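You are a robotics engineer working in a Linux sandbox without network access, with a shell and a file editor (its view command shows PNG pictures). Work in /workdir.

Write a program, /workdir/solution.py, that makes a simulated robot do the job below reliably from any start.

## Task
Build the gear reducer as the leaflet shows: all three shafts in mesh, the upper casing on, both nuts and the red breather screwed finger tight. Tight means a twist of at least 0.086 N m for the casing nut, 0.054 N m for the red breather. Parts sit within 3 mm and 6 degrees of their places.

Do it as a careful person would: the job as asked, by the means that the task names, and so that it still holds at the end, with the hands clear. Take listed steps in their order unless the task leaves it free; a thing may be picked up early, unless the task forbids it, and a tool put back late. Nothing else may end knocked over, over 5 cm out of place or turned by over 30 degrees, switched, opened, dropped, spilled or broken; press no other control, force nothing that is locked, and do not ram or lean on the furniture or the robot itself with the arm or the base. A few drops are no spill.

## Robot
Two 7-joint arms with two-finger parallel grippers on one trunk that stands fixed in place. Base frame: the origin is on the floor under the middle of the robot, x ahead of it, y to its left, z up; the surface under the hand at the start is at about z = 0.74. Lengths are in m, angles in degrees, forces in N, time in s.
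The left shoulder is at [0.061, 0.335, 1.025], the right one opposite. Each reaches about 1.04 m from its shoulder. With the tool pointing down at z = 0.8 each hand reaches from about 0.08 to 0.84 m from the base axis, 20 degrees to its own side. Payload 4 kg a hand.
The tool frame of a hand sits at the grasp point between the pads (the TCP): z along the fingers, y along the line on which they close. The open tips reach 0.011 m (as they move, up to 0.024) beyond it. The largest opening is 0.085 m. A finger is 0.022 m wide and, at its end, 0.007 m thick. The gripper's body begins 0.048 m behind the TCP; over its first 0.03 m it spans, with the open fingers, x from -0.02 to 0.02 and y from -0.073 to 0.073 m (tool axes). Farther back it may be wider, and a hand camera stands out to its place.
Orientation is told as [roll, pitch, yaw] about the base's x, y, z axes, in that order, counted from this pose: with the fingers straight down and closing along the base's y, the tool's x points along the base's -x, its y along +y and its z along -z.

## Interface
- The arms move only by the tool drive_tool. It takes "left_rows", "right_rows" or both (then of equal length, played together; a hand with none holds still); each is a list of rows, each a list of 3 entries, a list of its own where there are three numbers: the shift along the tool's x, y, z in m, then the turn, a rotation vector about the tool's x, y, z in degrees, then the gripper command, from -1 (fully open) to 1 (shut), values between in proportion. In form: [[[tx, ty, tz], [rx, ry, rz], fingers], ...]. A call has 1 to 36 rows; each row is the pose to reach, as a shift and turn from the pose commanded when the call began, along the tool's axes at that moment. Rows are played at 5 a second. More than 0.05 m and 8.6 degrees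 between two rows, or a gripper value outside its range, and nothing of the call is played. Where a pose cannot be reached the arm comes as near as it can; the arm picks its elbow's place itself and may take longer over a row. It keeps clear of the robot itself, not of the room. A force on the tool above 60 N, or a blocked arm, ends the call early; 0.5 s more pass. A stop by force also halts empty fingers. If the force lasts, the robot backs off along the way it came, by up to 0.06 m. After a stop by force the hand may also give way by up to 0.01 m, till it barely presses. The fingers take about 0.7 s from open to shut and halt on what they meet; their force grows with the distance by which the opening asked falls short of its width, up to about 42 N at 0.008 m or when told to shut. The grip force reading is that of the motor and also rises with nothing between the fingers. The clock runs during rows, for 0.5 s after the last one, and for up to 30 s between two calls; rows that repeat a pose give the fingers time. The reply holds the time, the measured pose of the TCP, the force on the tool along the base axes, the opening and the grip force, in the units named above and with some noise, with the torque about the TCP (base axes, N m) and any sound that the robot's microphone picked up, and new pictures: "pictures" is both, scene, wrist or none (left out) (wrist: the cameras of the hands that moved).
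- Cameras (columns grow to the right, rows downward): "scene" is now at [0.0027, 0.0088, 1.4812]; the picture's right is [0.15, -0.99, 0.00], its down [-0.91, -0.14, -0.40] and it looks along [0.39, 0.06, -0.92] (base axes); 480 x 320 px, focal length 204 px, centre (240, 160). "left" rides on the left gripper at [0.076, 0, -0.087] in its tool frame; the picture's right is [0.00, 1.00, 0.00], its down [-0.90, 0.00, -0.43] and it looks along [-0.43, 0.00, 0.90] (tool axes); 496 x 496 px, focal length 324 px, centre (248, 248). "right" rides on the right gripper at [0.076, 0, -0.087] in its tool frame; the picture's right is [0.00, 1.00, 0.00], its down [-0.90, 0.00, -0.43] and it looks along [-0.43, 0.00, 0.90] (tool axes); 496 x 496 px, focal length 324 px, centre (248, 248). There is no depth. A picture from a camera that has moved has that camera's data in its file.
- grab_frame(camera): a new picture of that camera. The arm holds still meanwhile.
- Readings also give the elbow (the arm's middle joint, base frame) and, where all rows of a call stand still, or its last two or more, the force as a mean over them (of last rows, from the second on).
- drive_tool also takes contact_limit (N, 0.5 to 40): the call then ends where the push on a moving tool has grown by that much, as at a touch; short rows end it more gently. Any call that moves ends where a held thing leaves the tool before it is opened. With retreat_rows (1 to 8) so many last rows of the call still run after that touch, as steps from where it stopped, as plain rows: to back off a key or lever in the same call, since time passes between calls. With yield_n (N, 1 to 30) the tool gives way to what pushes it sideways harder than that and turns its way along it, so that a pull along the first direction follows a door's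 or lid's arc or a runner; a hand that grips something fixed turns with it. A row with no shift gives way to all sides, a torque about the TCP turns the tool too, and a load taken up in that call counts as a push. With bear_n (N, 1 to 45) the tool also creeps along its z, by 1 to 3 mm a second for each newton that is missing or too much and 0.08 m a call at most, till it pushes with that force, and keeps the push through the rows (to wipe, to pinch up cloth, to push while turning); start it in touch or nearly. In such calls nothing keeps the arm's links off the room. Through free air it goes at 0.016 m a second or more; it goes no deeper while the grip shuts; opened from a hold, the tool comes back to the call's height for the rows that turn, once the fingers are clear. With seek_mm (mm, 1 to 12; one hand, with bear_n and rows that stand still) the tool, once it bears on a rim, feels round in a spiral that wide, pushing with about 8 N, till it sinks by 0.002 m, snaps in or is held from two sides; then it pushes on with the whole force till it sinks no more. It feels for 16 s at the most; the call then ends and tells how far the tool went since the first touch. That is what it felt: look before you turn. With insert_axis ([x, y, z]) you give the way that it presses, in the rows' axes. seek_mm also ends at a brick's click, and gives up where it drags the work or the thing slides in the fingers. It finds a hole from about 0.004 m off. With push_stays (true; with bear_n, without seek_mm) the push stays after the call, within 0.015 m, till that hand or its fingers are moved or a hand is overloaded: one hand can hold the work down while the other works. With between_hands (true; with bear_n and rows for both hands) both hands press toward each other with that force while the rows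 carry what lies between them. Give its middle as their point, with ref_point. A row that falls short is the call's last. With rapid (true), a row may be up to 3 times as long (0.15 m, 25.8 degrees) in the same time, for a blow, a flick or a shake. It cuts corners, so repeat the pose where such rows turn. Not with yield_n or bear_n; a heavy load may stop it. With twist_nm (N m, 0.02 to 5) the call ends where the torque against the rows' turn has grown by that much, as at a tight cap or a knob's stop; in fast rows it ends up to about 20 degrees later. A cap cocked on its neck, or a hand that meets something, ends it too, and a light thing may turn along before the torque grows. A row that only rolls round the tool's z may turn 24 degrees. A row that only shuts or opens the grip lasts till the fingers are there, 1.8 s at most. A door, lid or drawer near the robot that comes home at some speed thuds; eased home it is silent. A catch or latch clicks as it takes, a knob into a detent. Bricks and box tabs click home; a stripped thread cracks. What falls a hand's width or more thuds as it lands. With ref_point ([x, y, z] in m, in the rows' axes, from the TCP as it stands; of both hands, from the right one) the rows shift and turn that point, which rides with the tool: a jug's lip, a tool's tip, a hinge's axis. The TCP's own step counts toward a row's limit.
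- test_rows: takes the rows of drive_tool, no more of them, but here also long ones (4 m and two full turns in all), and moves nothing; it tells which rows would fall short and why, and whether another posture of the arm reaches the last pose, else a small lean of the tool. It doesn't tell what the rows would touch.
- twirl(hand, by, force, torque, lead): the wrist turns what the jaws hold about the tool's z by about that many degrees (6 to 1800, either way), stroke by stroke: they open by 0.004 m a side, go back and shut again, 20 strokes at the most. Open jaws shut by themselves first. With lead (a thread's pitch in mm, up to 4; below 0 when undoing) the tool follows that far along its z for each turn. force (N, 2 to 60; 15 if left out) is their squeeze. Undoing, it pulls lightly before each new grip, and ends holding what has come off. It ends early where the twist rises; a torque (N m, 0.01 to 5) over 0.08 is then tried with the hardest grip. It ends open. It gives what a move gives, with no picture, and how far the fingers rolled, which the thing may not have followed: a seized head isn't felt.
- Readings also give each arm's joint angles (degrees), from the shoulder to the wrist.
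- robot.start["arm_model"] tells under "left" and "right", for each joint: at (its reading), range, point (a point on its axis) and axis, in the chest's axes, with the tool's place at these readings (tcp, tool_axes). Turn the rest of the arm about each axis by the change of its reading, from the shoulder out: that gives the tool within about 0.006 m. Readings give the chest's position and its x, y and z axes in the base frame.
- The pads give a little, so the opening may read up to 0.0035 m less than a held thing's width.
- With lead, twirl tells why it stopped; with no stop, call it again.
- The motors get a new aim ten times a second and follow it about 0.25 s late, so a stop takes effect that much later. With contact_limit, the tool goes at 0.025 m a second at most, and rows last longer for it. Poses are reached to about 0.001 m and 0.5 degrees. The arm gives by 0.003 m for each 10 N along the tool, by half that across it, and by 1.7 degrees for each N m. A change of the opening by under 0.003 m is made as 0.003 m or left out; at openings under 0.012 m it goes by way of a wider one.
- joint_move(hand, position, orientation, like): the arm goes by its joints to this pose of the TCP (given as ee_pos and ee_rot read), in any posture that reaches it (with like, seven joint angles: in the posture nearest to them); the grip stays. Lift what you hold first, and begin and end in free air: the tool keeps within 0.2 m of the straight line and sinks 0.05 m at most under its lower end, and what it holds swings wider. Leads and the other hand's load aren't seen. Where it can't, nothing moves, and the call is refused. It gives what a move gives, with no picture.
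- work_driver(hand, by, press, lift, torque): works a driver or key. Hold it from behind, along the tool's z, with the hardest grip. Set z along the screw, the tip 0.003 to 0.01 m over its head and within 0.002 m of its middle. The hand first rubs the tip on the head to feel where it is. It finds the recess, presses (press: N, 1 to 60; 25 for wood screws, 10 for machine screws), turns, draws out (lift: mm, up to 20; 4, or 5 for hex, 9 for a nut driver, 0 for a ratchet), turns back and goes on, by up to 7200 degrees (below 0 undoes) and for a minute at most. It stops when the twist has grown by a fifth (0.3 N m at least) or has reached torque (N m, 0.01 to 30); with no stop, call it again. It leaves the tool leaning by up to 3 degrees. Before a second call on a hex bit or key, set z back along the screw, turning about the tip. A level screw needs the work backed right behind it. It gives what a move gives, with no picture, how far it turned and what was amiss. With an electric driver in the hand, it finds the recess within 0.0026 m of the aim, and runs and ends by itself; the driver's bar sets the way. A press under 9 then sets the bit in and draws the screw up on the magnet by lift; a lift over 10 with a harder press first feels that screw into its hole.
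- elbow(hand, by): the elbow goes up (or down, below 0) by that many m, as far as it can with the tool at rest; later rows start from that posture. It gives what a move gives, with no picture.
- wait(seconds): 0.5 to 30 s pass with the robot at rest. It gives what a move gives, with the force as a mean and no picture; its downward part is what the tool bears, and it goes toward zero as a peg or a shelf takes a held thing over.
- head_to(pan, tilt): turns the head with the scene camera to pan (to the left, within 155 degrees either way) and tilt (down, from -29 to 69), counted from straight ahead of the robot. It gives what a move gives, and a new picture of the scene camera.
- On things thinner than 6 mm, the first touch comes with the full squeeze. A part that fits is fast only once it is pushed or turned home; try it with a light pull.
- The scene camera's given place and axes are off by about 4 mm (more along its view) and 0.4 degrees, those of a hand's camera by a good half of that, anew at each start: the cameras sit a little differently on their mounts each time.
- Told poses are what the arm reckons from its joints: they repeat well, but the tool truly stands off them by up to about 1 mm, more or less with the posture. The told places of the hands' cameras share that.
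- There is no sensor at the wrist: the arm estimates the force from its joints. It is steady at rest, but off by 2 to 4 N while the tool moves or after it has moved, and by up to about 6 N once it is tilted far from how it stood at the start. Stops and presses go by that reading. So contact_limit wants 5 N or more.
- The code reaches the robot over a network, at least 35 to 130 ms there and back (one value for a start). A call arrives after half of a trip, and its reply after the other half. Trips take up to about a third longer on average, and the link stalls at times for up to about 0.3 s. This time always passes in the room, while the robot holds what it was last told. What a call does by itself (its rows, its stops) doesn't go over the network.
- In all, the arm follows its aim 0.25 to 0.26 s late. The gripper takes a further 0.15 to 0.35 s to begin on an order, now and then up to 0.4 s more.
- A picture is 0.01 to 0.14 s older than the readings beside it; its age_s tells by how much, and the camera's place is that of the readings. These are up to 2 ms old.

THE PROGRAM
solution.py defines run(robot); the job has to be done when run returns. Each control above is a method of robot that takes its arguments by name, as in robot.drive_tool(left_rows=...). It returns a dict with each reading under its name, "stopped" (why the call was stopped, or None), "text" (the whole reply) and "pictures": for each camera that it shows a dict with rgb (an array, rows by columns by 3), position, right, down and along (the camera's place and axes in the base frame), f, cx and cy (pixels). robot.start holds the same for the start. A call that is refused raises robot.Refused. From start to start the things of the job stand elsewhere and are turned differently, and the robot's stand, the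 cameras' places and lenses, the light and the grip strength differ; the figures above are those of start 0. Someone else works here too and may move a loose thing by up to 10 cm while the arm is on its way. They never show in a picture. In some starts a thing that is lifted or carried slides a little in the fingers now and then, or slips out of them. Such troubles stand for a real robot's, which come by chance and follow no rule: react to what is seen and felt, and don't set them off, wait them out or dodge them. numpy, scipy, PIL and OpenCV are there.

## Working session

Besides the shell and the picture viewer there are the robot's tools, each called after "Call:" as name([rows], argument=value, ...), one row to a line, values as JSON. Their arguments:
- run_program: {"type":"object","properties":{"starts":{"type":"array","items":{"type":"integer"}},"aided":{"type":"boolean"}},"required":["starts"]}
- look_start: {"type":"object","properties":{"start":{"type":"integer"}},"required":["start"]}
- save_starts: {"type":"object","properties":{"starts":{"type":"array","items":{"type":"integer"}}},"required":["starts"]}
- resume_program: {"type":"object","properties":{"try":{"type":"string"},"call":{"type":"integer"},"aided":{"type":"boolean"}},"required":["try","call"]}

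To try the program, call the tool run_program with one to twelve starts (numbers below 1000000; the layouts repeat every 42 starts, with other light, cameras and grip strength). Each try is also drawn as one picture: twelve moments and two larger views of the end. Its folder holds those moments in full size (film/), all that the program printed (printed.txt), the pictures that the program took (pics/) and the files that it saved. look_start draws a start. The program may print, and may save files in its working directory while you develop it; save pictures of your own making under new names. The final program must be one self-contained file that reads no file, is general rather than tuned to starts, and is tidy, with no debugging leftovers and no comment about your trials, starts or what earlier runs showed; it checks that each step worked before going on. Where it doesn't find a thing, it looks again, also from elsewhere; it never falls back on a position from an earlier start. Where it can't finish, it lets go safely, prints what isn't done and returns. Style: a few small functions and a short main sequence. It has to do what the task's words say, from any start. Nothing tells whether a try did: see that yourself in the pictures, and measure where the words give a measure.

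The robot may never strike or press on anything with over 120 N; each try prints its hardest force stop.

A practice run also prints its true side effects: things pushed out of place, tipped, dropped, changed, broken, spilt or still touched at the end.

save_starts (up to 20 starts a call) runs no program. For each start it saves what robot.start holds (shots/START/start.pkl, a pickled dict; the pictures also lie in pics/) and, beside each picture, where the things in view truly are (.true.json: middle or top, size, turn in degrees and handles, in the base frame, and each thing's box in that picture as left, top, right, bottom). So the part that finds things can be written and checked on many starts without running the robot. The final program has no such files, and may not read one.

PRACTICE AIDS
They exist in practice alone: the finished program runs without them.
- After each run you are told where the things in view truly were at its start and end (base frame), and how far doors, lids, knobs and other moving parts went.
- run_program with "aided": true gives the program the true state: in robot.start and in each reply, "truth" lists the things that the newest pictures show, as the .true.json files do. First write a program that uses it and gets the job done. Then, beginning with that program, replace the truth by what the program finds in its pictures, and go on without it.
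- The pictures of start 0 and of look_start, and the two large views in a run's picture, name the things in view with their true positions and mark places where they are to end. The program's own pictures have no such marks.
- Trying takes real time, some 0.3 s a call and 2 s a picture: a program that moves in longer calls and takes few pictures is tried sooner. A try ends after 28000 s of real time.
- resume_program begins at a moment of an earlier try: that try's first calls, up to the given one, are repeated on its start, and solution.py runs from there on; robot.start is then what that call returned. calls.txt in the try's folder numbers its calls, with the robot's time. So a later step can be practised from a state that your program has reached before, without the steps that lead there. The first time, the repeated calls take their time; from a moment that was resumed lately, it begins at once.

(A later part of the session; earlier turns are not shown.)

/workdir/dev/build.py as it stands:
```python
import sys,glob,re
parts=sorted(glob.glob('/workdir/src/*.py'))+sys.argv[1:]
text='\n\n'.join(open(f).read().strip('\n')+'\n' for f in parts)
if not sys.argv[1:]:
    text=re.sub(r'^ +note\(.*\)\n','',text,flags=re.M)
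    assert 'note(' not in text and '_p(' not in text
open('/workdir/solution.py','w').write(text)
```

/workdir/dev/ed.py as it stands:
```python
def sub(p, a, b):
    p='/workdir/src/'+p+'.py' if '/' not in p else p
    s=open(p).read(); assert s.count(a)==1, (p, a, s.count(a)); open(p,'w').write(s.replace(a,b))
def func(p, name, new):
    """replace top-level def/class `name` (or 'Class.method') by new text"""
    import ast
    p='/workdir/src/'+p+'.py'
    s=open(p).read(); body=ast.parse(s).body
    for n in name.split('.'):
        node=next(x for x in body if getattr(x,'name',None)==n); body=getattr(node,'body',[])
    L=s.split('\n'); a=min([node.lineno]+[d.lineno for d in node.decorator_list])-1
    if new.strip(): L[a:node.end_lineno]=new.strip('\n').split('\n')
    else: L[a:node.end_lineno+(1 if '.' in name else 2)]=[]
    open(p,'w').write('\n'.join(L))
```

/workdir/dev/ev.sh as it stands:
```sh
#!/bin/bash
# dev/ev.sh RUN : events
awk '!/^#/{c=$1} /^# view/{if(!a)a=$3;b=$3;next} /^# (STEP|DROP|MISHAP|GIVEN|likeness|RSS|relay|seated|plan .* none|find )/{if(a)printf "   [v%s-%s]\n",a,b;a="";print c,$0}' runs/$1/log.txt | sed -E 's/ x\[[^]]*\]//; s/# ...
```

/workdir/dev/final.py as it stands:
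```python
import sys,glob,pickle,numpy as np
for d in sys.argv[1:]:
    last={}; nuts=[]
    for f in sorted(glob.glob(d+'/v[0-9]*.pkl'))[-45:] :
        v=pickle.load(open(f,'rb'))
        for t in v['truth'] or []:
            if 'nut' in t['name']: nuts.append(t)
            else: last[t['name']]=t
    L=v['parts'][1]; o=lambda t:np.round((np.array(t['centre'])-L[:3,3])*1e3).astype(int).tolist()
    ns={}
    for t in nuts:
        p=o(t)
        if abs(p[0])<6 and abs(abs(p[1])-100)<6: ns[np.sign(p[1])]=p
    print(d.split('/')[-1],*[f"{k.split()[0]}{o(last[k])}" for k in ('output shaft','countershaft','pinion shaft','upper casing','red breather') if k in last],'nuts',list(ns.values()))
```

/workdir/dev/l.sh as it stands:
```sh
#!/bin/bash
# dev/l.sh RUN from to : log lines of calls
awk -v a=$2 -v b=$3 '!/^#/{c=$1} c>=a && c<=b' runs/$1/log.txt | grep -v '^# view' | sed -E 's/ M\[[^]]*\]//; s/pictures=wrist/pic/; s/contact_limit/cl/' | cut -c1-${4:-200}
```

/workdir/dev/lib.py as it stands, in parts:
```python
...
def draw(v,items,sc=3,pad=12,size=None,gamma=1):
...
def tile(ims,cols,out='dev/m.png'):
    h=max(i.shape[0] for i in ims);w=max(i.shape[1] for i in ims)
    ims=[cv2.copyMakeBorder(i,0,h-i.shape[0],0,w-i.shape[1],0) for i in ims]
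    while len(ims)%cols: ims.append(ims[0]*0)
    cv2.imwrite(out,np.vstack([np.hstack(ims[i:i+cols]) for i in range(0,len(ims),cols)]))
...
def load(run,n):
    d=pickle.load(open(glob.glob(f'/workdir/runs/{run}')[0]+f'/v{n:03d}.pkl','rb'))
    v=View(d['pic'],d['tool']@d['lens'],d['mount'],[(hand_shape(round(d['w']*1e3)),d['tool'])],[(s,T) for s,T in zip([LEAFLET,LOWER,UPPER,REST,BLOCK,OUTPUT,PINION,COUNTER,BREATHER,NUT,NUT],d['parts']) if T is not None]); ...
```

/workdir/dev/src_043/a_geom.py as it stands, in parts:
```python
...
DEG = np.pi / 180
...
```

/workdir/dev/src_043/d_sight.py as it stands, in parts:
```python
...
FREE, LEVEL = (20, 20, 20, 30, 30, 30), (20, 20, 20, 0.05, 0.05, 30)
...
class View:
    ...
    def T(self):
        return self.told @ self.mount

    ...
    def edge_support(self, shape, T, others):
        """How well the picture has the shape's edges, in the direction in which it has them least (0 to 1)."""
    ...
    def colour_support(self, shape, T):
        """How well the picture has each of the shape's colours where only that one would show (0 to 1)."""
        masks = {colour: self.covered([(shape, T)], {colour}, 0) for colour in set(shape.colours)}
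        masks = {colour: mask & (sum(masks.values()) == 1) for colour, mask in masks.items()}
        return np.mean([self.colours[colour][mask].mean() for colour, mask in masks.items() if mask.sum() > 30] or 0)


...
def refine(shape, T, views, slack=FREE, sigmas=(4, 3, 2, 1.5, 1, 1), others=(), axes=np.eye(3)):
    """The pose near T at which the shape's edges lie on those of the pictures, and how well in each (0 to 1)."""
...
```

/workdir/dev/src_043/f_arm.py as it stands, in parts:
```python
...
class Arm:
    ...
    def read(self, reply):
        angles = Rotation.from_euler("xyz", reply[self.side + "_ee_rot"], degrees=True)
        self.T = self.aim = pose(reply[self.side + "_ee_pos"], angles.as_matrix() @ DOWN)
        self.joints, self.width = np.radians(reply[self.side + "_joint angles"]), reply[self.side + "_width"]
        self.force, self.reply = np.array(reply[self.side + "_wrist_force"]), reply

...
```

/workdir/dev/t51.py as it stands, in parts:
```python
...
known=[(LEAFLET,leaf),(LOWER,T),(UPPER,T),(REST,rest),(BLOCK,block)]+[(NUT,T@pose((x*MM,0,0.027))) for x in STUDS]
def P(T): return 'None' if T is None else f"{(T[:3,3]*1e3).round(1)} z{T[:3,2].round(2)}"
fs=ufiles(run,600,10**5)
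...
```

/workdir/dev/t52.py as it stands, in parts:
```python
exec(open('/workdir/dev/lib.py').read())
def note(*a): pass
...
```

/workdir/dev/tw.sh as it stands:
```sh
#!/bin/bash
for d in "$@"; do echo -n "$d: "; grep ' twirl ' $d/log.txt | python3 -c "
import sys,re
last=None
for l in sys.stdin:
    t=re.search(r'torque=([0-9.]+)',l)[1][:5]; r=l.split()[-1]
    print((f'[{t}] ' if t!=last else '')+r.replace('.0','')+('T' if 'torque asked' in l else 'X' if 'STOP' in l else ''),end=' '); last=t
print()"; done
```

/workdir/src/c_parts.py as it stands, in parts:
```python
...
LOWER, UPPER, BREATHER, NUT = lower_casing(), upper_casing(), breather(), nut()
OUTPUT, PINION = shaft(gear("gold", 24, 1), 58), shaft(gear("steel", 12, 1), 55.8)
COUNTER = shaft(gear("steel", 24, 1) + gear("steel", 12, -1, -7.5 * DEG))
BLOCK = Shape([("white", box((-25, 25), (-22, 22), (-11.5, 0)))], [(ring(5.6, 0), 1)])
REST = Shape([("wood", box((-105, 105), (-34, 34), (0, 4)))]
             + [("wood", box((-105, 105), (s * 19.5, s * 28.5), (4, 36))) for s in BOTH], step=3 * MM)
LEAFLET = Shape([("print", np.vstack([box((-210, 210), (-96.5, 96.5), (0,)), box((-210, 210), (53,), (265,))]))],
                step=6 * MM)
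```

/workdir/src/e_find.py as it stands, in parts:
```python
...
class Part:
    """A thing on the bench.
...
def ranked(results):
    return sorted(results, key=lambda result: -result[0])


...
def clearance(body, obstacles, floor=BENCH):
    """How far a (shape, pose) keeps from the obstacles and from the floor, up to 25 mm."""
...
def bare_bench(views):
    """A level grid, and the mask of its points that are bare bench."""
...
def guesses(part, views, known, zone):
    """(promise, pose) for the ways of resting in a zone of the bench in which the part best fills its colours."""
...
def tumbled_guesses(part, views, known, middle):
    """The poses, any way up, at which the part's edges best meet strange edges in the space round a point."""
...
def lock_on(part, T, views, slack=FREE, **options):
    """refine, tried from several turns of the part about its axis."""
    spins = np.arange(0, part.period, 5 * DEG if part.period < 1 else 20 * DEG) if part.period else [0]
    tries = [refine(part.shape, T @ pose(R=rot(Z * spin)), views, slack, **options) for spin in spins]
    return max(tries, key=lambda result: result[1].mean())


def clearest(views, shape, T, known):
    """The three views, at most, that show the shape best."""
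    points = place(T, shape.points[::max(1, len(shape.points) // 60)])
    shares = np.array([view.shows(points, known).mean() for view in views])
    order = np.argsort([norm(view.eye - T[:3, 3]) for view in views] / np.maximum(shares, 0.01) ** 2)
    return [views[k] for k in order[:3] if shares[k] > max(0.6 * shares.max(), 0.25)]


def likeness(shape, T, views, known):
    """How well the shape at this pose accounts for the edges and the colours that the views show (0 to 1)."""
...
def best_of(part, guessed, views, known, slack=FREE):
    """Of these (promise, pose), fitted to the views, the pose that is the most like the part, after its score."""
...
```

```bash
cd /workdir && dev/l.sh 049_start176 351 366 250 | grep -v "settle"; dev/l.sh 049_start176 386 400 200; grep -l "fell short" runs/0[34]*/printed.txt | wc -l; ls -d runs/03[4-9]* runs/04* | wc -l; grep -c "out of reach approached" runs/03[4-9]*/log.txt runs/04*/log.txt | grep -v ":0"
```

```text
351 976.8 r D 4 p[482.2 -214.1 813.2] r[0.6 -14.4 -119.4] F[-0.1 -1.7 0.2] w33.2 g0.0 q[7.0 44.0 -24.0 95.0 29.0 60.0 16.0]   
# relay red breather [7.7s]
353 980.1 r D 13 p[479.6 -268.9 852.5] r[0.0 34.9 -90.0] F[-0.2 -0.8 0.1] w84.8 g0.2 q[-52.0 54.0 -60.0 106.0 15.0 44.0 83.0]   
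354 980.9 r D 1 pic p[479.6 -268.9 852.5] r[0.0 34.9 -90.0] F[-0.2 -0.8 0.1] w84.8 g0.1 q[-52.0 54.0 -60.0 106.0 15.0 44.0 83.0]   
356 983.0 r D 7 p[480.2 -217.9 844.6] r[-0.2 5.0 -90.0] F[-0.2 -1.1 -1.2] w84.8 g0.1 q[-15.0 38.0 -40.0 105.0 26.0 45.0 53.0]   
357 983.8 r D 1 pic p[480.2 -218.0 844.7] r[-0.2 5.1 -90.0] F[-0.2 -1.1 -1.2] w84.8 g0.0 q[-15.0 38.0 -40.0 105.0 26.0 45.0 53.0]   
# plan red breather right grip [468.1, -241.4, 769.1] z[0.295, 0.524, -0.799] x[-0.392, -0.696, -0.602] to [490.6, -313.0, 777.9] z[0.194, -0.729, -0.656] x[0.169, -0.634, 0.755]
359 991.2 r D 24 p[462.2 -252.7 848.9] r[-23.2 -16.9 118.0] F[0.7 -0.6 -1.0] w84.8 g0.1 q[-30.0 30.0 -28.0 125.0 -38.0 21.0 -24.0]   
360 994.0 r D 11 p[454.4 -264.9 804.4] r[-0.1 -37.3 60.9] F[0.8 -0.7 -0.9] w84.8 g0.1 q[-44.0 44.0 -36.0 130.0 -73.0 13.0 -29.0]   
361 995.6 r elbow hand=right by=0.2 p[454.5 -264.6 804.8] r[-0.2 -37.3 60.9] F[0.4 -0.1 -0.5] w84.8 g0.0 q[-29.0 39.0 -14.0 131.0 -84.0 28.0 -20.0]   
362 996.4 r D 1 pic p[454.5 -264.8 804.6] r[-0.1 -37.3 60.9] F[0.4 -0.1 -0.4] w84.8 g0.0 q[-29.0 39.0 -14.0 131.0 -84.0 28.0 -20.0]   
# reach_for BREATHER v[81] [480.0, -219.4, 749.5] z[-0.485, -0.872, 0.068] x[-0.026, -0.063, -0.998] moved [-0.3, 0.2, 0.1] [-0.1, -0.5, 0.3] s[0.64]
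363 998.4 r D 3 p[454.5 -264.8 804.6] r[-0.1 -37.3 60.9] F[0.3 -0.1 -0.5] w30.8 g0.0 q[-29.0 39.0 -14.0 131.0 -84.0 28.0 -20.0]   
364 999.4 r D 2 p[462.0 -251.8 784.5] r[-0.4 -36.9 61.1] F[-0.5 -0.1 -0.5] w30.8 g0.0 q[-26.0 42.0 -15.0 130.0 -93.0 26.0 -12.0]   
365 1001.5 r D 7 cl=10 p[467.6 -241.2 768.7] r[-0.4 -36.9 61.1] F[-0.1 -0.5 -0.6] w30.8 g0.0 q[-24.0 45.0 -15.0 130.0 -100.0 26.0 -6.0]   
366 1003.1 r D 3 p[467.5 -241.3 768.7] r[-0.4 -36.9 61.1] F[-0.1 -0.6 -0.5] w20.0 g33.5 q[-24.0 45.0 -15.0 130.0 -100.0 26.0 -6.0]   
386 1026.2 r D 33 p[485.6 -280.2 824.8] r[24.4 2.7 -150.8] F[-0.1 0.3 -0.4] w20.0 g34.2 q[50.0 37.0 38.0 118.0 -174.0 -24.0 -176.0]   right hand out of reach approached as far as the arm can: row 2 (r
387 1027.1 r elbow hand=right by=0.2 p[485.7 -279.9 824.9] r[24.4 2.7 -150.7] F[-0.1 0.3 -0.4] w20.0 g33.8 q[50.0 37.0 38.0 118.0 -174.0 -24.0 -176.0]   
# carry FAILED the right arm: it fell short
388 1030.1 r D 27 cl=7 p[486.9 -282.1 804.6] r[24.4 2.6 -150.3] F[0.2 0.4 0.5] w20.0 g33.7 q[49.0 39.0 36.0 119.0 -175.0 -21.0 -176.0]   right hand out of reach approached as far as the arm can: row 1
389 1032.5 r D 17 cl=7 p[487.4 -282.8 790.6] r[23.8 2.6 -150.0] F[-0.6 -0.5 -0.2] w20.0 g34.0 q[47.0 41.0 34.0 119.0 -176.0 -18.0 -176.0]   right hand out of reach approached as far as the arm can: ro
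390 1034.0 r D 10 cl=7 p[487.4 -283.4 783.7] r[23.7 2.3 -149.6] F[0.7 0.3 0.6] w20.0 g33.7 q[46.0 42.0 34.0 119.0 -176.0 -18.0 -175.0]   right hand out of reach approached as far as the arm can: row 5
391 1035.3 r D 6 cl=7 p[487.5 -283.9 781.4] r[23.7 2.3 -149.6] F[0.3 0.2 0.2] w20.0 g33.7 q[46.0 42.0 34.0 120.0 -176.0 -17.0 -175.0]   right hand out of reach approached as far as the arm can: row 3 
392 1036.9 r D 3 p[487.3 -283.9 780.5] r[23.7 2.3 -149.7] F[0.7 0.6 0.6] w31.6 g0.0 q[46.0 42.0 33.0 120.0 -176.0 -17.0 -175.0]   
393 1038.4 r D 4 p[476.9 -269.0 821.5] r[23.7 2.3 -149.6] F[-0.1 0.4 0.0] w31.6 g0.1 q[51.0 36.0 37.0 119.0 -174.0 -24.0 -176.0]   
394 1043.5 r D 22 p[429.3 -400.8 898.5] r[-13.2 -6.7 8.4] F[-0.4 -0.5 0.1] w31.6 g0.1 q[-10.0 16.0 -10.0 122.0 -154.0 -37.0 -12.0]   
395 1048.3 r D 21 p[382.2 -532.4 947.0] r[3.6 4.7 165.3] F[0.0 -0.3 0.1] w31.6 g0.0 q[-76.0 24.0 -62.0 111.0 -150.0 -56.0 166.0]   
396 1050.5 r D 16 p[367.0 -571.7 961.3] r[3.4 0.2 -148.0] F[0.0 -0.9 0.3] w31.2 g0.0 q[-76.0 77.0 -123.0 106.0 -110.0 -117.0 175.0]   right hand out of reach approached as far as the arm can: row 7 (r
397 1051.4 r elbow hand=right by=0.2 p[367.2 -571.2 961.5] r[3.5 0.0 -148.0] F[0.0 -0.6 0.2] w31.2 g0.1 q[-76.0 77.0 -123.0 106.0 -110.0 -117.0 175.0]   
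398 1052.4 r D 11 p[367.7 -571.0 961.8] r[3.1 0.3 -147.5] F[0.5 -0.7 1.0] w31.6 g0.0 q[-76.0 78.0 -124.0 105.0 -110.0 -118.0 176.0]   right hand out of reach approached as far as the arm can: row 2 (r
399 1053.2 r elbow hand=right by=0.2 p[367.7 -571.0 961.7] r[3.1 0.3 -147.5] F[0.5 -0.7 1.1] w31.2 g0.1 q[-76.0 78.0 -123.0 105.0 -110.0 -118.0 176.0]   
400 1054.5 r D 12 p[366.8 -571.1 961.9] r[3.3 0.1 -147.4] F[-0.3 -0.5 -0.1] w31.2 g0.1 q[-76.0 78.0 -123.0 106.0 -110.0 -118.0 176.0]   right hand out of reach approached as far as the arm can: row 3 
5
81
runs/035_start105/log.txt:6
runs/035_start110/log.txt:3
runs/036_start112/log.txt:3
runs/036_start113/log.txt:7
runs/039_start131/log.txt:3
runs/039_start133/log.txt:3
runs/041_start142/log.txt:3
runs/043_start150/log.txt:3
runs/047_start158/log.txt:9
runs/048_start170/log.txt:3
runs/048_start173/log.txt:3
runs/049_start176/log.txt:13
runs/049_start177/log.txt:3
```

Call:
run_program(starts=[182,183,184,185,186,187], aided=true)

```text
start 182: the program ran to its end; ended at 1220 s after 435 calls; force stops 0; side effects: none; picture: runs/050_start182/film.png
truly, at the start (base frame, m): output shaft middle [0.281, 0.233, 0.762], turned -108.0 degrees; countershaft middle [0.572, 0.012, 0.772], turned -1.0 degrees; pinion shaft middle [0.493, 0.396, 0.782], turned -108.0 degrees; upper casing middle [0.55, -0.194, 0.764], turned 15.0 degrees; casing nut middle [0.287, 0.079, 0.745], turned -34.0 degrees; casing nut middle [0.248, -0.115, 0.745], turned 24.0 degrees; red breather middle [0.245, -0.261, 0.75], turned -66.0 degrees; shaft rest middle [0.482, 0.318, 0.758], turned -108.0 degrees; plug block middle [0.395, -0.28, 0.746], turned -90.0 degrees
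truly, at the end (base frame, m): output shaft middle [0.445, 0.005, 0.794], turned -90.0 degrees; pinion shaft middle [0.417, 0.095, 0.794], turned -90.0 degrees; upper casing middle [0.43, 0.042, 0.818], turned -90.0 degrees; casing nut middle [0.43, 0.142, 0.821], turned 107.0 degrees; red breather middle [0.43, 0.028, 0.848], turned -167.0 degrees; shaft rest middle [0.482, 0.318, 0.758], turned -108.0 degrees; plug block middle [0.395, -0.28, 0.746], turned -90.0 degrees
The gear reducer is built.

start 183: the program ran to its end; ended at 1987 s after 926 calls; force stops 0; side effects: none; picture: runs/050_start183/film.png
truly, at the start (base frame, m): output shaft middle [0.394, 0.076, 0.762], turned 128.0 degrees; countershaft middle [0.667, 0.471, 0.772], turned 108.0 degrees; pinion shaft middle [0.679, 0.379, 0.782], turned -119.0 degrees; upper casing middle [0.656, -0.283, 0.764], turned -66.0 degrees; casing nut middle [0.437, -0.136, 0.745], turned 28.0 degrees; casing nut middle [0.678, -0.095, 0.745], turned 179.0 degrees; red breather middle [0.429, -0.245, 0.75], turned -24.0 degrees; plug block middle [0.495, -0.28, 0.746], turned -90.0 degrees; shaft rest middle [0.653, 0.304, 0.758], turned -119.0 degrees
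truly, at the end (base frame, m): output shaft middle [0.546, 0.005, 0.794], turned -90.0 degrees; countershaft middle [0.53, 0.05, 0.794], turned -90.0 degrees; pinion shaft middle [0.517, 0.095, 0.794], turned -90.0 degrees; upper casing middle [0.53, 0.042, 0.818], turned -90.0 degrees; plug block middle [0.495, -0.28, 0.746], turned -90.0 degrees
the left arm: stopped in row 7 (left hand): the held thing left the tool
the left arm: stopped in row 36 (left hand): the held thing left the tool
the countershaft is not where it was
the countershaft was not found
the countershaft was not found
The gear reducer is built.

start 184: the program ran to its end; ended at 1283 s after 480 calls; force stops 0; side effects: none; picture: runs/050_start184/film.png
truly, at the start (base frame, m): output shaft middle [0.643, -0.039, 0.762], turned -133.0 degrees; countershaft middle [0.597, 0.113, 0.772], turned 55.0 degrees; pinion shaft middle [0.437, 0.309, 0.782], turned -77.0 degrees; upper casing middle [0.626, -0.31, 0.764], turned 64.0 degrees; casing nut middle [0.506, -0.371, 0.745], turned 9.0 degrees; casing nut middle [0.379, -0.132, 0.745], turned 8.0 degrees; red breather middle [0.492, -0.243, 0.75], turned -13.0 degrees; plug block middle [0.445, -0.38, 0.746], turned -90.0 degrees; shaft rest middle [0.468, 0.236, 0.758], turned -77.0 degrees
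truly, at the end (base frame, m): output shaft middle [0.494, -0.095, 0.794], turned -90.0 degrees; pinion shaft middle [0.467, -0.005, 0.794], turned -90.0 degrees; upper casing middle [0.48, -0.058, 0.818], turned -90.0 degrees; casing nut middle [0.48, 0.042, 0.821], turned 57.0 degrees; plug block middle [0.444, -0.379, 0.746], turned -90.0 degrees
the left arm: stopped in row 22 (left hand): the held thing left the tool
The gear reducer is built.

start 185: the program ran to its end; ended at 1495 s after 572 calls; force stops 0; side effects: none; picture: runs/050_start185/film.png
truly, at the start (base frame, m): output shaft middle [0.718, 0.05, 0.762], turned 68.0 degrees; countershaft middle [0.666, 0.403, 0.772], turned -49.0 degrees; pinion shaft middle [0.555, 0.3, 0.782], turned -69.0 degrees; upper casing middle [0.639, -0.406, 0.764], turned -85.0 degrees; casing nut middle [0.449, 0.093, 0.745], turned 3.0 degrees; casing nut middle [0.419, -0.057, 0.745], turned 66.0 degrees; red breather middle [0.573, -0.241, 0.75], turned 65.0 degrees; shaft rest middle [0.595, 0.232, 0.758], turned -69.0 degrees; plug block middle [0.545, -0.38, 0.746], turned -90.0 degrees
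truly, at the end (base frame, m): pinion shaft middle [0.566, -0.005, 0.794], turned -90.0 degrees; upper casing middle [0.58, -0.058, 0.818], turned -90.0 degrees; casing nut middle [0.58, -0.158, 0.821], turned 120.0 degrees; plug block middle [0.545, -0.38, 0.746], turned -90.0 degrees
the right arm: stopped in row 31 (right hand): the held thing left the tool
the upper casing is not where it was
The gear reducer is built.

start 186: the program ran to its end; ended at 1586 s after 633 calls; force stops 0; side effects: none; picture: runs/050_start186/film.png
truly, at the start (base frame, m): output shaft middle [0.58, 0.162, 0.762], turned -139.0 degrees; countershaft middle [0.295, 0.078, 0.772], turned 21.0 degrees; pinion shaft middle [0.425, 0.477, 0.782], turned -105.0 degrees; upper casing middle [0.493, -0.193, 0.764], turned -88.0 degrees; casing nut middle [0.663, -0.1, 0.745], turned 47.0 degrees; casing nut middle [0.586, 0.086, 0.745], turned 14.0 degrees; red breather middle [0.272, -0.035, 0.75], turned -103.0 degrees; shaft rest middle [0.418, 0.398, 0.758], turned -105.0 degrees; plug block middle [0.395, -0.23, 0.746], turned -90.0 degrees; leaflet middle [0.759, 0.18, 0.873], turned -85.0 degrees
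truly, at the end (base frame, m): output shaft middle [0.445, 0.055, 0.794], turned -90.0 degrees; pinion shaft middle [0.417, 0.145, 0.794], turned -90.0 degrees; upper casing middle [0.43, 0.092, 0.818], turned -90.0 degrees; casing nut middle [0.43, -0.008, 0.821], turned 73.0 degrees; casing nut middle [0.43, 0.192, 0.821], turned 58.0 degrees; red breather middle [0.43, 0.078, 0.848], turned -35.0 degrees; shaft rest middle [0.418, 0.398, 0.758], turned -105.0 degrees
the right arm: stopped in row 5 (right hand): the held thing left the tool
the left arm: stopped in row 11 (left hand): the held thing left the tool
the upper casing is not where it was
The gear reducer is built.

start 187: the program ran to its end; ended at 1231 s after 425 calls; force stops 0; side effects: none; picture: runs/050_start187/film.png
truly, at the start (base frame, m): output shaft middle [0.473, 0.188, 0.762], turned -149.0 degrees; countershaft middle [0.716, 0.312, 0.772], turned -176.0 degrees; pinion shaft middle [0.608, 0.404, 0.782], turned -95.0 degrees; upper casing middle [0.73, -0.346, 0.764], turned 101.0 degrees; casing nut middle [0.618, -0.123, 0.745], turned -14.0 degrees; casing nut middle [0.489, -0.29, 0.745], turned 98.0 degrees; red breather middle [0.718, 0.06, 0.75], turned -77.0 degrees; shaft rest middle [0.614, 0.325, 0.758], turned -95.0 degrees; plug block middle [0.545, -0.28, 0.746], turned -90.0 degrees
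truly, at the end (base frame, m): upper casing middle [0.58, 0.042, 0.818], turned -90.0 degrees; red breather middle [0.58, 0.028, 0.848], turned -124.0 degrees
The gear reducer is built.
```

```bash
cd /workdir; python3 dev/final.py runs/050_*; dev/tw.sh runs/050_*
```

```text
050_start182 output[15, -37, 0] countershaft[0, 8, 0] pinion[-13, 53, 0] upper[0, 0, 24] red[0, -14, 54] nuts [[0, -100, 27], [0, 100, 27]]
050_start183 output[16, -37, 0] countershaft[0, 8, 0] pinion[-13, 53, 0] upper[0, 0, 24] red[0, -14, 54] nuts [[0, -100, 27], [0, 100, 27]]
050_start184 output[14, -38, -1] countershaft[0, 7, -1] pinion[-13, 52, -1] upper[0, -1, 23] red[0, -15, 53] nuts [[0, -101, 26], [0, 99, 26]]
050_start185 output[15, -38, 0] countershaft[1, 7, 0] pinion[-14, 52, 0] upper[0, -1, 24] red[0, -15, 54] nuts [[0, -101, 27], [0, 99, 27]]
050_start186 output[15, -37, 0] countershaft[0, 8, 0] pinion[-13, 53, 0] upper[0, 0, 24] red[0, -14, 54] nuts [[0, -100, 27], [0, 100, 27]]
050_start187 output[15, -37, 0] countershaft[0, 8, 0] pinion[-14, 53, 0] upper[0, 0, 24] red[0, -14, 54] nuts [[0, -100, 27], [0, 100, 27]]
runs/050_start182: [0.22] 540 540 540 189T 2T 540 540 540 185T 2T [0.18] 540 540 205T 2T 
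runs/050_start183: [0.157] 540 540 540 184T 2T [0.152] 540 540 540 181T 2T [0.161] 540 540 200T 2T 
runs/050_start184: [0.162] 540 540 540 179T 2T [0.160] 540 540 540 185T 2T [0.161] 540 540 195T 2T 
runs/050_start185: [0.159] 540 540 540 169T 2T [0.156] 540 540 540 165T 2T [0.153] 540 540 200T 2T 
runs/050_start186: [0.22] 540 540 540 169T 1T 540 540 540 169T 2T [0.18] 540 540 205T 0T 
runs/050_start187: [0.192] 540 540 540 175T 1T 540 540 540 180T 1T [0.18] 540 540 200T 0T 
```

```bash
cd /workdir && dev/ev.sh 050_start183 150 | grep -v "seated" | head -60; python3 - <<'E'
import pickle,glob
prev=None
for f in sorted(glob.glob('/workdir/runs/050_start183/v*.pkl')):
    d=pickle.load(open(f,'rb'))
    for t in d['truth'] or []:
        if t['name']=='countershaft' and t['centre']!=prev:
            prev=t['centre']; print(f[-8:],t['centre'],t['yaw'],t['tilt'])
E
```

```text
95 STEP 2 output shaft
   [v31-34]
113 MISHAP the left arm: stopped in row 7 (left hand): the held thing left the tool
113 STEP 3 output shaft
   [v35-52]
173 likeness output shaft [0.45, 0.45, 0.45]
173 find output shaft [425.9, 164.3, 769.5] z[0.892, 0.17, 0.42] [26.9s]
   [v53-56]
192 MISHAP the left arm: stopped in row 36 (left hand): the held thing left the tool
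192 STEP 4 output shaft
   [v57-74]
253 likeness output shaft [0.43, 0.0, 0.42]
253 find output shaft [671.1, 74.5, 769.5] z[0.077, 0.904, 0.421] [28.1s]
   [v75-81]
283 STEP 5 countershaft
   [v82-83]
290 MISHAP the countershaft is not where it was
290 STEP 6 countershaft
   [v84-101]
348 likeness countershaft [0.0]
348 find countershaft None [6.9s]
   [v102-119]
404 likeness countershaft [0.0]
404 find countershaft None [10.5s]
404 MISHAP the countershaft was not found
404 STEP 7 countershaft
   [v120-137]
466 likeness countershaft [0.0]
466 find countershaft None [8.3s]
   [v138-155]
522 likeness countershaft [0.0]
522 find countershaft None [10.6s]
522 MISHAP the countershaft was not found
522 STEP 8 countershaft
   [v156-173]
580 likeness countershaft [0.0]
580 find countershaft None [7.0s]
   [v174-191]
636 likeness countershaft [0.44]
636 find countershaft [756.0, 492.9, 765.8] z[-0.785, 0.264, 0.56] [10.5s]
   [v192-193]
643 plan countershaft none
   [v194-195]
660 relay countershaft [4.8s]
   [v196-202]
691 STEP 9 pinion shaft
   [v203-209]
720 STEP 10 upper casing
   [v210-216]
749 STEP 11 casing nut
   [v217-223]
799 STEP 12 casing nut
   [v224-230]
848 STEP 13 red breather
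   [v231-244]
926 RSS 416
v001.pkl [0.667, 0.471, 0.772] 108.0 0
v082.pkl [0.756, 0.493, 0.766] 118.0 67
v195.pkl [0.756, 0.492, 0.779] 118.0 68
v196.pkl [0.479, 0.319, 0.772] 0.0 60
v199.pkl [0.48, 0.32, 0.786] 0.0 60
v200.pkl [0.53, 0.049, 0.84] -91.0 61
v201.pkl [0.53, 0.05, 0.794] -90.0 61
```

```bash
cd /workdir && cat > dev/t53.py <<'E'
exec(open('/workdir/dev/lib.py').read())
def note(*a): pass
run='050_start183'
st=pickle.load(open(f'/workdir/runs/{run}/state8.pkl','rb'))
T0=load(run,193).d['parts'][7]
def P(T): return 'None' if T is None else f"{(T[:3,3]*1e3).round(1)} z{T[:3,2].round(2)}"
print(P(T0))
ims=[]
for lo in (84,102,120):
    V=[load(run,n) for n in range(lo,lo+18)]
    shapes=[LEAFLET,LOWER,UPPER,REST,BLOCK,OUTPUT,PINION,COUNTER,BREATHER,NUT,NUT]
    known=[(s,T) for s,T in zip(shapes,V[-1].d['parts']) if T is not None and s is not COUNTER]
    part=Part("countershaft", COUNTER, 30 * DEG, ((90, 0), (57, 0), (149, 0), (180, 0), (0, 0)))
    grid,bare=bare_bench(V); zone=np.percentile(grid[bare],(1,99),axis=0); print('zone',zone.ravel())
    G=guesses(part,V,known,zone)
    for pr,U in G[:12]:
        near=clearest(V,COUNTER,U,known)
        W=refine(COUNTER,U,near,(20,20,6,30,30,30),(8,6,4,3,2),known)[0] if near else U
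        print(round(pr,3),P(U),'->',P(W),round(likeness(COUNTER,W,V,known),3),[v.n for v in near])
    near=clearest(V,COUNTER,T0,known); W,s=lock_on(part,T0,near,others=known)
    print('true',P(W),s,likeness(COUNTER,W,V,known),[(v.n,round(v.edge_support(COUNTER,W,known),2),round(float(v.colour_support(COUNTER,W)),2)) for v in near], 'clear',[round(clearance((COUNTER,W),[k]),4) for k in known])
    ims+=[draw(v,[(COUNTER,W)],size=300,pad=50) for v in near]
tile(ims,4)
E
python3 dev/t53.py
```

```text
[756.  492.9 765.8] z[-0.79  0.26  0.56]
zone [ 0.3  -0.64  0.9   0.68]
0.501 [756.2 497.1 767.7] z[ 0.  0. -1.] -> [754.7 495.9 769.5] z[-0.11  0.01 -0.99] 0.079 [92]
0.457 [754.  497.1 765.9] z[ 0.81 -0.22  0.54] -> [750.4 496.  768.2] z[ 0.86 -0.2   0.48] 0.092 [92]
0.437 [756.2 492.6 770.3] z[-0.26  0.45 -0.86] -> [759.9 493.8 759.3] z[-0.25  0.4  -0.88] 0 [92]
0.433 [754.  499.4 770.3] z[ 0.13 -0.5  -0.86] -> [750.6 499.8 770.2] z[ 0.05 -0.49 -0.87] 0.106 [92]
0.432 [758.4 494.9 770.3] z[-0.45  0.26 -0.86] -> [756.4 493.  766.6] z[-0.58  0.27 -0.77] 0 [92]
0.42 [756.2 494.9 770.3] z[ 0.13  0.5  -0.86] -> [762.1 493.3 755.5] z[ 0.03  0.38 -0.93] 0 [92]
0.411 [754.  494.9 767.7] z[0. 0. 1.] -> [750.6 495.3 762.3] z[ 0.23 -0.09  0.97] 0 [92]
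0.391 [749.5 497.1 772.2] z[ 0.97 -0.26  0.  ] -> [749.3 495.7 767.3] z[ 0.94 -0.31 -0.13] 0 [92]
true [756.8 492.5 764.2] z[-0.79  0.28  0.55] [0.50413244] 0.2764062041369692 [(92, np.float64(0.51), 0.74)] clear [np.float64(-0.0017), np.float64(-0.0017), np.float64(-0.0017), np.float64(-0.0017), np.float64(-0.0017), np.float64(-0.0017), np.float64(-0.0017), np.float64(-0.0017), np.float64(-0.0017), np.float64(-0.0017)]
zone [ 0.3  -0.62  0.89  0.64]
0.373 [756.2 501.4 765.9] z[ 0.81 -0.22  0.54] -> [757.4 502.4 756. ] z[ 0.9  -0.12  0.42] 0 [110]
0.373 [760.7 494.7 770.3] z[-0.26  0.45 -0.86] -> [760.5 495.6 763.6] z[-0.36  0.4  -0.84] 0 [110]
0.366 [762.9 501.4 767.7] z[ 0.  0. -1.] -> [772.3 504.8 745.1] z[-0.08 -0.07 -0.99] 0 [110]
0.346 [762.9 499.1 770.3] z[-0.45  0.26 -0.86] -> [764.2 497.9 762.9] z[-0.52  0.15 -0.84] 0 [110]
0.335 [756.2 499.1 765.9] z[ 0.59 -0.59  0.54] -> [756.6 497.7 759.7] z[ 0.65 -0.52  0.55] 0 [110]
0.333 [760.7 496.9 765.9] z[0.   0.84 0.54] -> [764.1 497.  759.1] z[-0.01  0.9   0.44] 0 [110]
0.323 [758.4 496.9 767.7] z[0. 0. 1.] -> [760.5 494.2 761.7] z[0.02 0.17 0.99] 0 [110]
0.318 [751.7 496.9 772.2] z[ 0.87 -0.5   0.  ] -> [760.8 496.5 754. ] z[ 0.83 -0.56  0.04] 0 [110]
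true [756.5 493.2 764.5] z[-0.78  0.27  0.56] [0.52361452] 0.2770194040577191 [(110, np.float64(0.54), 0.67)] clear [np.float64(-0.0016), np.float64(-0.0016), np.float64(-0.0016), np.float64(-0.0016), np.float64(-0.0016), np.float64(-0.0016), np.float64(-0.0016), np.float64(-0.0016), np.float64(-0.0016), np.float64(-0.0016)]
zone [ 0.3  -0.64  0.89  0.68]
0.518 [756.2 494.9 767.7] z[ 0.  0. -1.] -> [756.1 494.7 767.5] z[ 0.02 -0.04 -1.  ] 0.114 [128, 123]
0.484 [758.4 499.4 770.3] z[-0.26 -0.45 -0.86] -> [757.3 498.8 769.4] z[-0.28 -0.41 -0.87] 0.092 [128, 123]
0.478 [758.4 497.1 770.3] z[-0.45 -0.26 -0.86] -> [758.2 495.5 769.6] z[-0.44 -0.24 -0.86] 0.107 [128, 123]
0.473 [756.2 499.4 770.3] z[-0.   -0.52 -0.86] -> [755.3 500.6 770.5] z[-0.01 -0.46 -0.89] 0.112 [128, 123]
0.471 [756.2 494.9 767.7] z[0. 0. 1.] -> [758.1 494.4 762.8] z[-0.07  0.08  0.99] 0 [128, 123]
0.471 [754.  499.4 770.3] z[ 0.26 -0.45 -0.86] -> [755.  500.4 765.8] z[ 0.09 -0.5  -0.86] 0.119 [128, 123]
0.456 [751.7 497.1 765.9] z[ 0.81 -0.22  0.54] -> [749.7 495.8 767.4] z[ 0.84 -0.22  0.49] 0.132 [128, 123]
0.394 [760.7 494.9 772.2] z[-0.97  0.26  0.  ] -> [758.1 494.2 772.6] z[-0.96  0.26  0.01] 0.141 [128, 123]
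true [755.9 492.7 765.8] z[-0.79  0.26  0.56] [0.52483148 0.49403431] 0.43459000888467525 [(128, np.float64(0.51), 0.75), (123, np.float64(0.49), 0.74)] clear [np.float64(-0.0002), np.float64(-0.0002), np.float64(-0.0002), np.float64(-0.0002), np.float64(-0.0002), np.float64(-0.0002), np.float64(-0.0002), np.float64(-0.0002), np.float64(-0.0002), np.float64(-0.0002)]
```

View /workdir/dev/m.png

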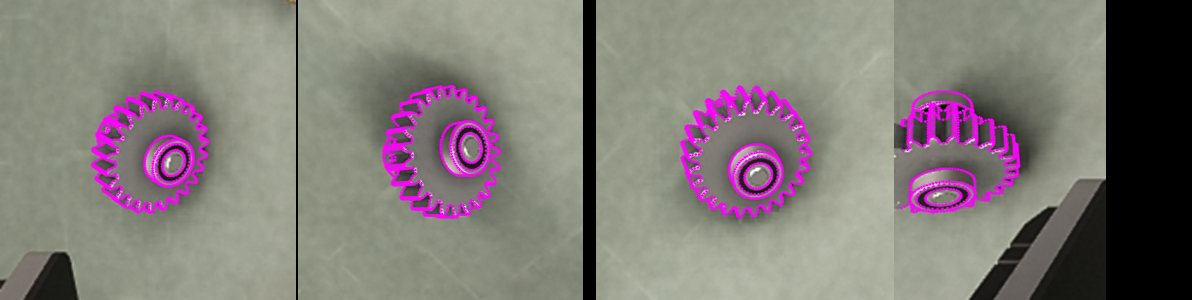

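```bash
cd /workdir && python3 - <<'E'
exec(open('/workdir/dev/ed.py').read())
func('e_find','find','''
def find(part, views, known, around=()):
    """The pose of a part at rest on the bench, or anyhow near the poses given or where its colours show; or None."""
    tumbles, (grid, bare) = len(part.rests) > 1, bare_bench(views)
    guessed = guesses(part, views, known, np.percentile(grid[bare], (1, 99), axis=0))
    results = [best_of(part, guessed, views, known, (20, 20, 6, 30, 30, 30) if tumbles else LEVEL)]
    hunch = [T for _, T in guessed[:1] if tumbles and results[0][1] is None]
    results += [best_of(part, tumbled_guesses(part, views, known, T[:3, 3]), views, known) for T in (*around, *hunch)]
    note('likeness', part.name, [round(float(r[0]), 2) for r in results])
    return ranked(results)[0][1]
''')
E
cat > dev/t54.py <<'E'
exec(open('/workdir/dev/lib.py').read())
def note(*a): print(*a)
run='050_start183'
def P(T): return 'None' if T is None else f"{(T[:3,3]*1e3).round(1)} z{T[:3,2].round(2)}"
for lo in (84,102,120):
    V=[load(run,n) for n in range(lo,lo+18)]
    shapes=[LEAFLET,LOWER,UPPER,REST,BLOCK,OUTPUT,PINION,COUNTER,BREATHER,NUT,NUT]
    known=[(s,T) for s,T in zip(shapes,V[-1].d['parts']) if T is not None and s is not COUNTER]
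    part=Part("countershaft", COUNTER, 30 * DEG, ((90, 0), (57, 0), (149, 0), (180, 0), (0, 0)))
    t=time.time(); print(P(find(part,V,known)),time.time()-t)
E
python3 dev/t54.py
```

```text
likeness countershaft [0.0, 0.28]
[757.  492.5 763.8] z[-0.79  0.28  0.54] 17.11975622177124
likeness countershaft [0.0, 0.28]
[756.4 493.2 764.7] z[-0.78  0.27  0.56] 17.010868072509766
likeness countershaft [0.0, 0.43]
[755.9 492.8 765.8] z[-0.79  0.26  0.56] 20.972087621688843
```

```bash
cd /workdir && sed -e "s/050_start183/047_start158/; s/(84,102,120)/(40,58,76,94)/" dev/t54.py > dev/t55.py && python3 dev/t55.py; awk 'length>120{print FILENAME": "FNR}' src/*.py; python3 dev/build.py dev/hooks.py; cp -r src dev/src_051
```

```text
likeness countershaft [0.0]
None 5.897613525390625
likeness countershaft [0.0]
None 5.9214067459106445
likeness countershaft [0.0]
None 5.861227512359619
likeness countershaft [0.0]
None 5.857202053070068
```

Call:
run_program(starts=[188,189,190,191,192,193], aided=true)

```text
start 188: the program ran to its end; ended at 1156 s after 395 calls; force stops 0; side effects: none; picture: runs/051_start188/film.png
truly, at the start (base frame, m): output shaft middle [0.572, -0.126, 0.762], turned -154.0 degrees; countershaft middle [0.33, 0.205, 0.772], turned -12.0 degrees; pinion shaft middle [0.486, 0.318, 0.782], turned -101.0 degrees; upper casing middle [0.551, -0.322, 0.764], turned -176.0 degrees; casing nut middle [0.527, 0.019, 0.745], turned -6.0 degrees; casing nut middle [0.331, -0.134, 0.745], turned 94.0 degrees; red breather middle [0.54, -0.209, 0.75], turned 59.0 degrees; shaft rest middle [0.485, 0.239, 0.758], turned -101.0 degrees; plug block middle [0.395, -0.38, 0.746], turned -90.0 degrees; leaflet middle [0.762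, -0.022, 0.873], turned -93.0 degrees
truly, at the end (base frame, m): output shaft middle [0.445, -0.095, 0.794], turned -90.0 degrees; pinion shaft middle [0.416, -0.005, 0.794], turned -90.0 degrees; upper casing middle [0.43, -0.058, 0.818], turned -90.0 degrees; casing nut middle [0.43, 0.042, 0.821], turned 158.0 degrees; red breather middle [0.43, -0.072, 0.848], turned -129.0 degrees; plug block middle [0.396, -0.379, 0.746], turned -90.0 degrees
The gear reducer is built.

start 189: the program ran to its end; ended at 1382 s after 550 calls; force stops 0; side effects: none; picture: runs/051_start189/film.png
truly, at the start (base frame, m): output shaft middle [0.673, 0.114, 0.762], turned 54.0 degrees; countershaft middle [0.609, 0.001, 0.772], turned 88.0 degrees; pinion shaft middle [0.521, 0.237, 0.782], turned -85.0 degrees; upper casing middle [0.676, -0.412, 0.764], turned 111.0 degrees; casing nut middle [0.469, 0.077, 0.745], turned 90.0 degrees; casing nut middle [0.702, -0.241, 0.745], turned 98.0 degrees; red breather middle [0.473, -0.483, 0.75], turned 2.0 degrees; shaft rest middle [0.542, 0.161, 0.758], turned -85.0 degrees; plug block middle [0.495, -0.43, 0.746], turned -90.0 degrees
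truly, at the end (base frame, m): upper casing middle [0.53, -0.108, 0.818], turned -90.0 degrees; red breather middle [0.53, -0.122, 0.848], turned -13.0 degrees; plug block middle [0.495, -0.43, 0.746], turned -90.0 degrees
the red breather is not where it was
the right arm: stopped in row 3 (right hand): the held thing left the tool
The gear reducer is built.

start 190: the program ran to its end; ended at 1947 s after 794 calls; force stops 0; side effects: none; picture: runs/051_start190/film.png
truly, at the start (base frame, m): output shaft middle [0.585, 0.352, 0.762], turned -109.0 degrees; countershaft middle [0.313, 0.137, 0.772], turned 48.0 degrees; pinion shaft middle [0.363, 0.436, 0.782], turned -109.0 degrees; upper casing middle [0.595, -0.118, 0.764], turned 90.0 degrees; casing nut middle [0.478, -0.354, 0.745], turned 89.0 degrees; red breather middle [0.384, -0.135, 0.75], turned 47.0 degrees; plug block middle [0.395, -0.28, 0.746], turned -90.0 degrees; shaft rest middle [0.351, 0.358, 0.758], turned -109.0 degrees; leaflet middle [0.782, 0.172, 0.873], turned -95.0 degrees
truly, at the end (base frame, m): upper casing middle [0.43, 0.042, 0.818], turned -90.0 degrees; red breather middle [0.43, 0.028, 0.848], turned -119.0 degrees; shaft rest middle [0.351, 0.358, 0.758], turned -109.0 degrees; plug block middle [0.395, -0.28, 0.746], turned -90.0 degrees
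the left arm: stopped in row 21 (left hand): the held thing left the tool
the left arm: stopped in row 11 (left hand): the held thing left the tool
the red breather is not where it was
the right arm: stopped in row 11 (right hand): the held thing left the tool
The gear reducer is built.

start 191: the program ran to its end; ended at 1540 s after 594 calls; force stops 0; side effects: none; picture: runs/051_start191/film.png
truly, at the start (base frame, m): output shaft middle [0.329, -0.081, 0.762], turned 22.0 degrees; countershaft middle [0.657, 0.27, 0.772], turned 124.0 degrees; pinion shaft middle [0.426, 0.279, 0.782], turned -68.0 degrees; upper casing middle [0.627, -0.118, 0.764], turned 64.0 degrees; casing nut middle [0.345, -0.216, 0.745], turned -33.0 degrees; casing nut middle [0.318, -0.027, 0.745], turned -160.0 degrees; red breather middle [0.305, -0.306, 0.75], turned -11.0 degrees; shaft rest middle [0.467, 0.212, 0.758], turned -68.0 degrees; plug block middle [0.445, -0.38, 0.746], turned -90.0 degrees
truly, at the end (base frame, m): upper casing middle [0.48, -0.058, 0.818], turned -90.0 degrees; red breather middle [0.48, -0.072, 0.848], turned 117.0 degrees; plug block middle [0.445, -0.38, 0.746], turned -90.0 degrees
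the left arm: stopped in row 6 (left hand): the held thing left the tool
the right arm: stopped in row 23 (right hand): the held thing left the tool
The gear reducer is built.

start 192: the program ran to its end; ended at 1730 s after 748 calls; force stops 0; side effects: none; picture: runs/051_start192/film.png
truly, at the start (base frame, m): output shaft middle [0.501, 0.305, 0.777], turned -58.0 degrees; countershaft middle [0.627, 0.108, 0.772], turned 150.0 degrees; pinion shaft middle [0.562, 0.404, 0.782], turned -104.0 degrees; upper casing middle [0.595, -0.174, 0.764], turned 175.0 degrees; red breather middle [0.371, -0.003, 0.75], turned 77.0 degrees; shaft rest middle [0.557, 0.325, 0.758], turned -104.0 degrees; plug block middle [0.445, -0.28, 0.746], turned -90.0 degrees
truly, at the end (base frame, m): upper casing middle [0.48, 0.042, 0.818], turned -90.0 degrees; red breather middle [0.48, 0.028, 0.848], turned -1.0 degrees; plug block middle [0.445, -0.28, 0.746], turned -90.0 degrees; shaft rest middle [0.557, 0.325, 0.758], turned -104.0 degrees
the upper casing has shifted in the fingers
the right arm: stopped in row 26 (right hand): the held thing left the tool
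the right arm: stopped in row 3 (right hand): the held thing left the tool
the right arm: stopped in row 17 (right hand): the held thing left the tool
The gear reducer is built.

start 193: the program ran to its end; ended at 1543 s after 625 calls; force stops 0; side effects: none; picture: runs/051_start193/film.png
truly, at the start (base frame, m): output shaft middle [0.616, 0.329, 0.762], turned 135.0 degrees; countershaft middle [0.317, 0.118, 0.766], turned -162.0 degrees; pinion shaft middle [0.392, 0.487, 0.782], turned -73.0 degrees; upper casing middle [0.631, 0.02, 0.764], turned 92.0 degrees; casing nut middle [0.636, 0.185, 0.745], turned -75.0 degrees; casing nut middle [0.563, 0.044, 0.745], turned 48.0 degrees; red breather middle [0.351, 0.032, 0.75], turned 163.0 degrees; shaft rest middle [0.428, 0.417, 0.758], turned -73.0 degrees; plug block middle [0.445, -0.23, 0.746], turned -90.0 degrees
truly, at the end (base frame, m): upper casing middle [0.48, 0.092, 0.818], turned -90.0 degrees; red breather middle [0.48, 0.078, 0.848], turned -61.0 degrees; shaft rest middle [0.428, 0.417, 0.758], turned -73.0 degrees
the left arm: stopped in row 33 (left hand): the held thing left the tool
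the left arm: stopped in row 18 (left hand): the held thing left the tool
the casing nut is not where it was
The gear reducer is built.
```

```bash
cd /workdir; python3 dev/final.py runs/051_*; dev/tw.sh runs/051_*
```

```text
051_start188 output[16, -37, 0] countershaft[1, 8, 0] pinion[-13, 53, 0] upper[1, 0, 24] red[1, -14, 54] nuts [[1, -100, 27], [1, 100, 27]]
051_start189 output[16, -36, 0] countershaft[-1, 9, 0] pinion[-14, 54, 0] upper[0, 1, 24] red[0, -13, 54] nuts [[0, 101, 27], [0, -99, 27]]
051_start190 output[15, -37, 0] countershaft[0, 8, 0] pinion[-13, 53, 0] upper[0, 0, 24] red[0, -14, 54] nuts [[0, -100, 27], [0, 100, 27]]
051_start191 output[16, -37, 0] countershaft[0, 8, 0] pinion[-14, 53, 0] upper[0, 0, 24] red[0, -14, 54] nuts [[0, -100, 27], [0, 100, 27]]
051_start192 output[15, -37, 0] countershaft[0, 8, 0] pinion[-14, 53, 0] upper[0, 0, 24] red[0, -14, 54] nuts [[0, 100, 27], [0, -100, 27]]
051_start193 output[16, -37, 0] countershaft[0, 8, 0] pinion[-14, 53, 0] upper[0, 0, 24] red[0, -14, 54] nuts [[0, -100, 27], [0, 100, 27]]
runs/051_start188: [0.22] 540 540 540 174T 1T 540 540 540 185T 2T [0.18] 540 540 205T 1T 
runs/051_start189: [0.22] 540 540 540 179T 2T 540 540 540 184T 2T [0.18] 540 540 195T 1T 
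runs/051_start190: [0.181] 540 540 540 174T 1T [0.14] 540 540 540 175T 2T [0.176] 540 540 195T 2T 
runs/051_start191: [0.157] 540 540 540 165T 2T [0.159] 540 540 540 185T 2T [0.157] 540 540 205T 2T 
runs/051_start192: [0.204] 540 540 540 184T 2T [0.209] 540 540 540 184T 2T [0.18] 540 540 211T 1T 
runs/051_start193: [0.22] 540 540 540 185T 2T 540 540 540 185T 2T [0.18] 540 540 200T 0T 
```

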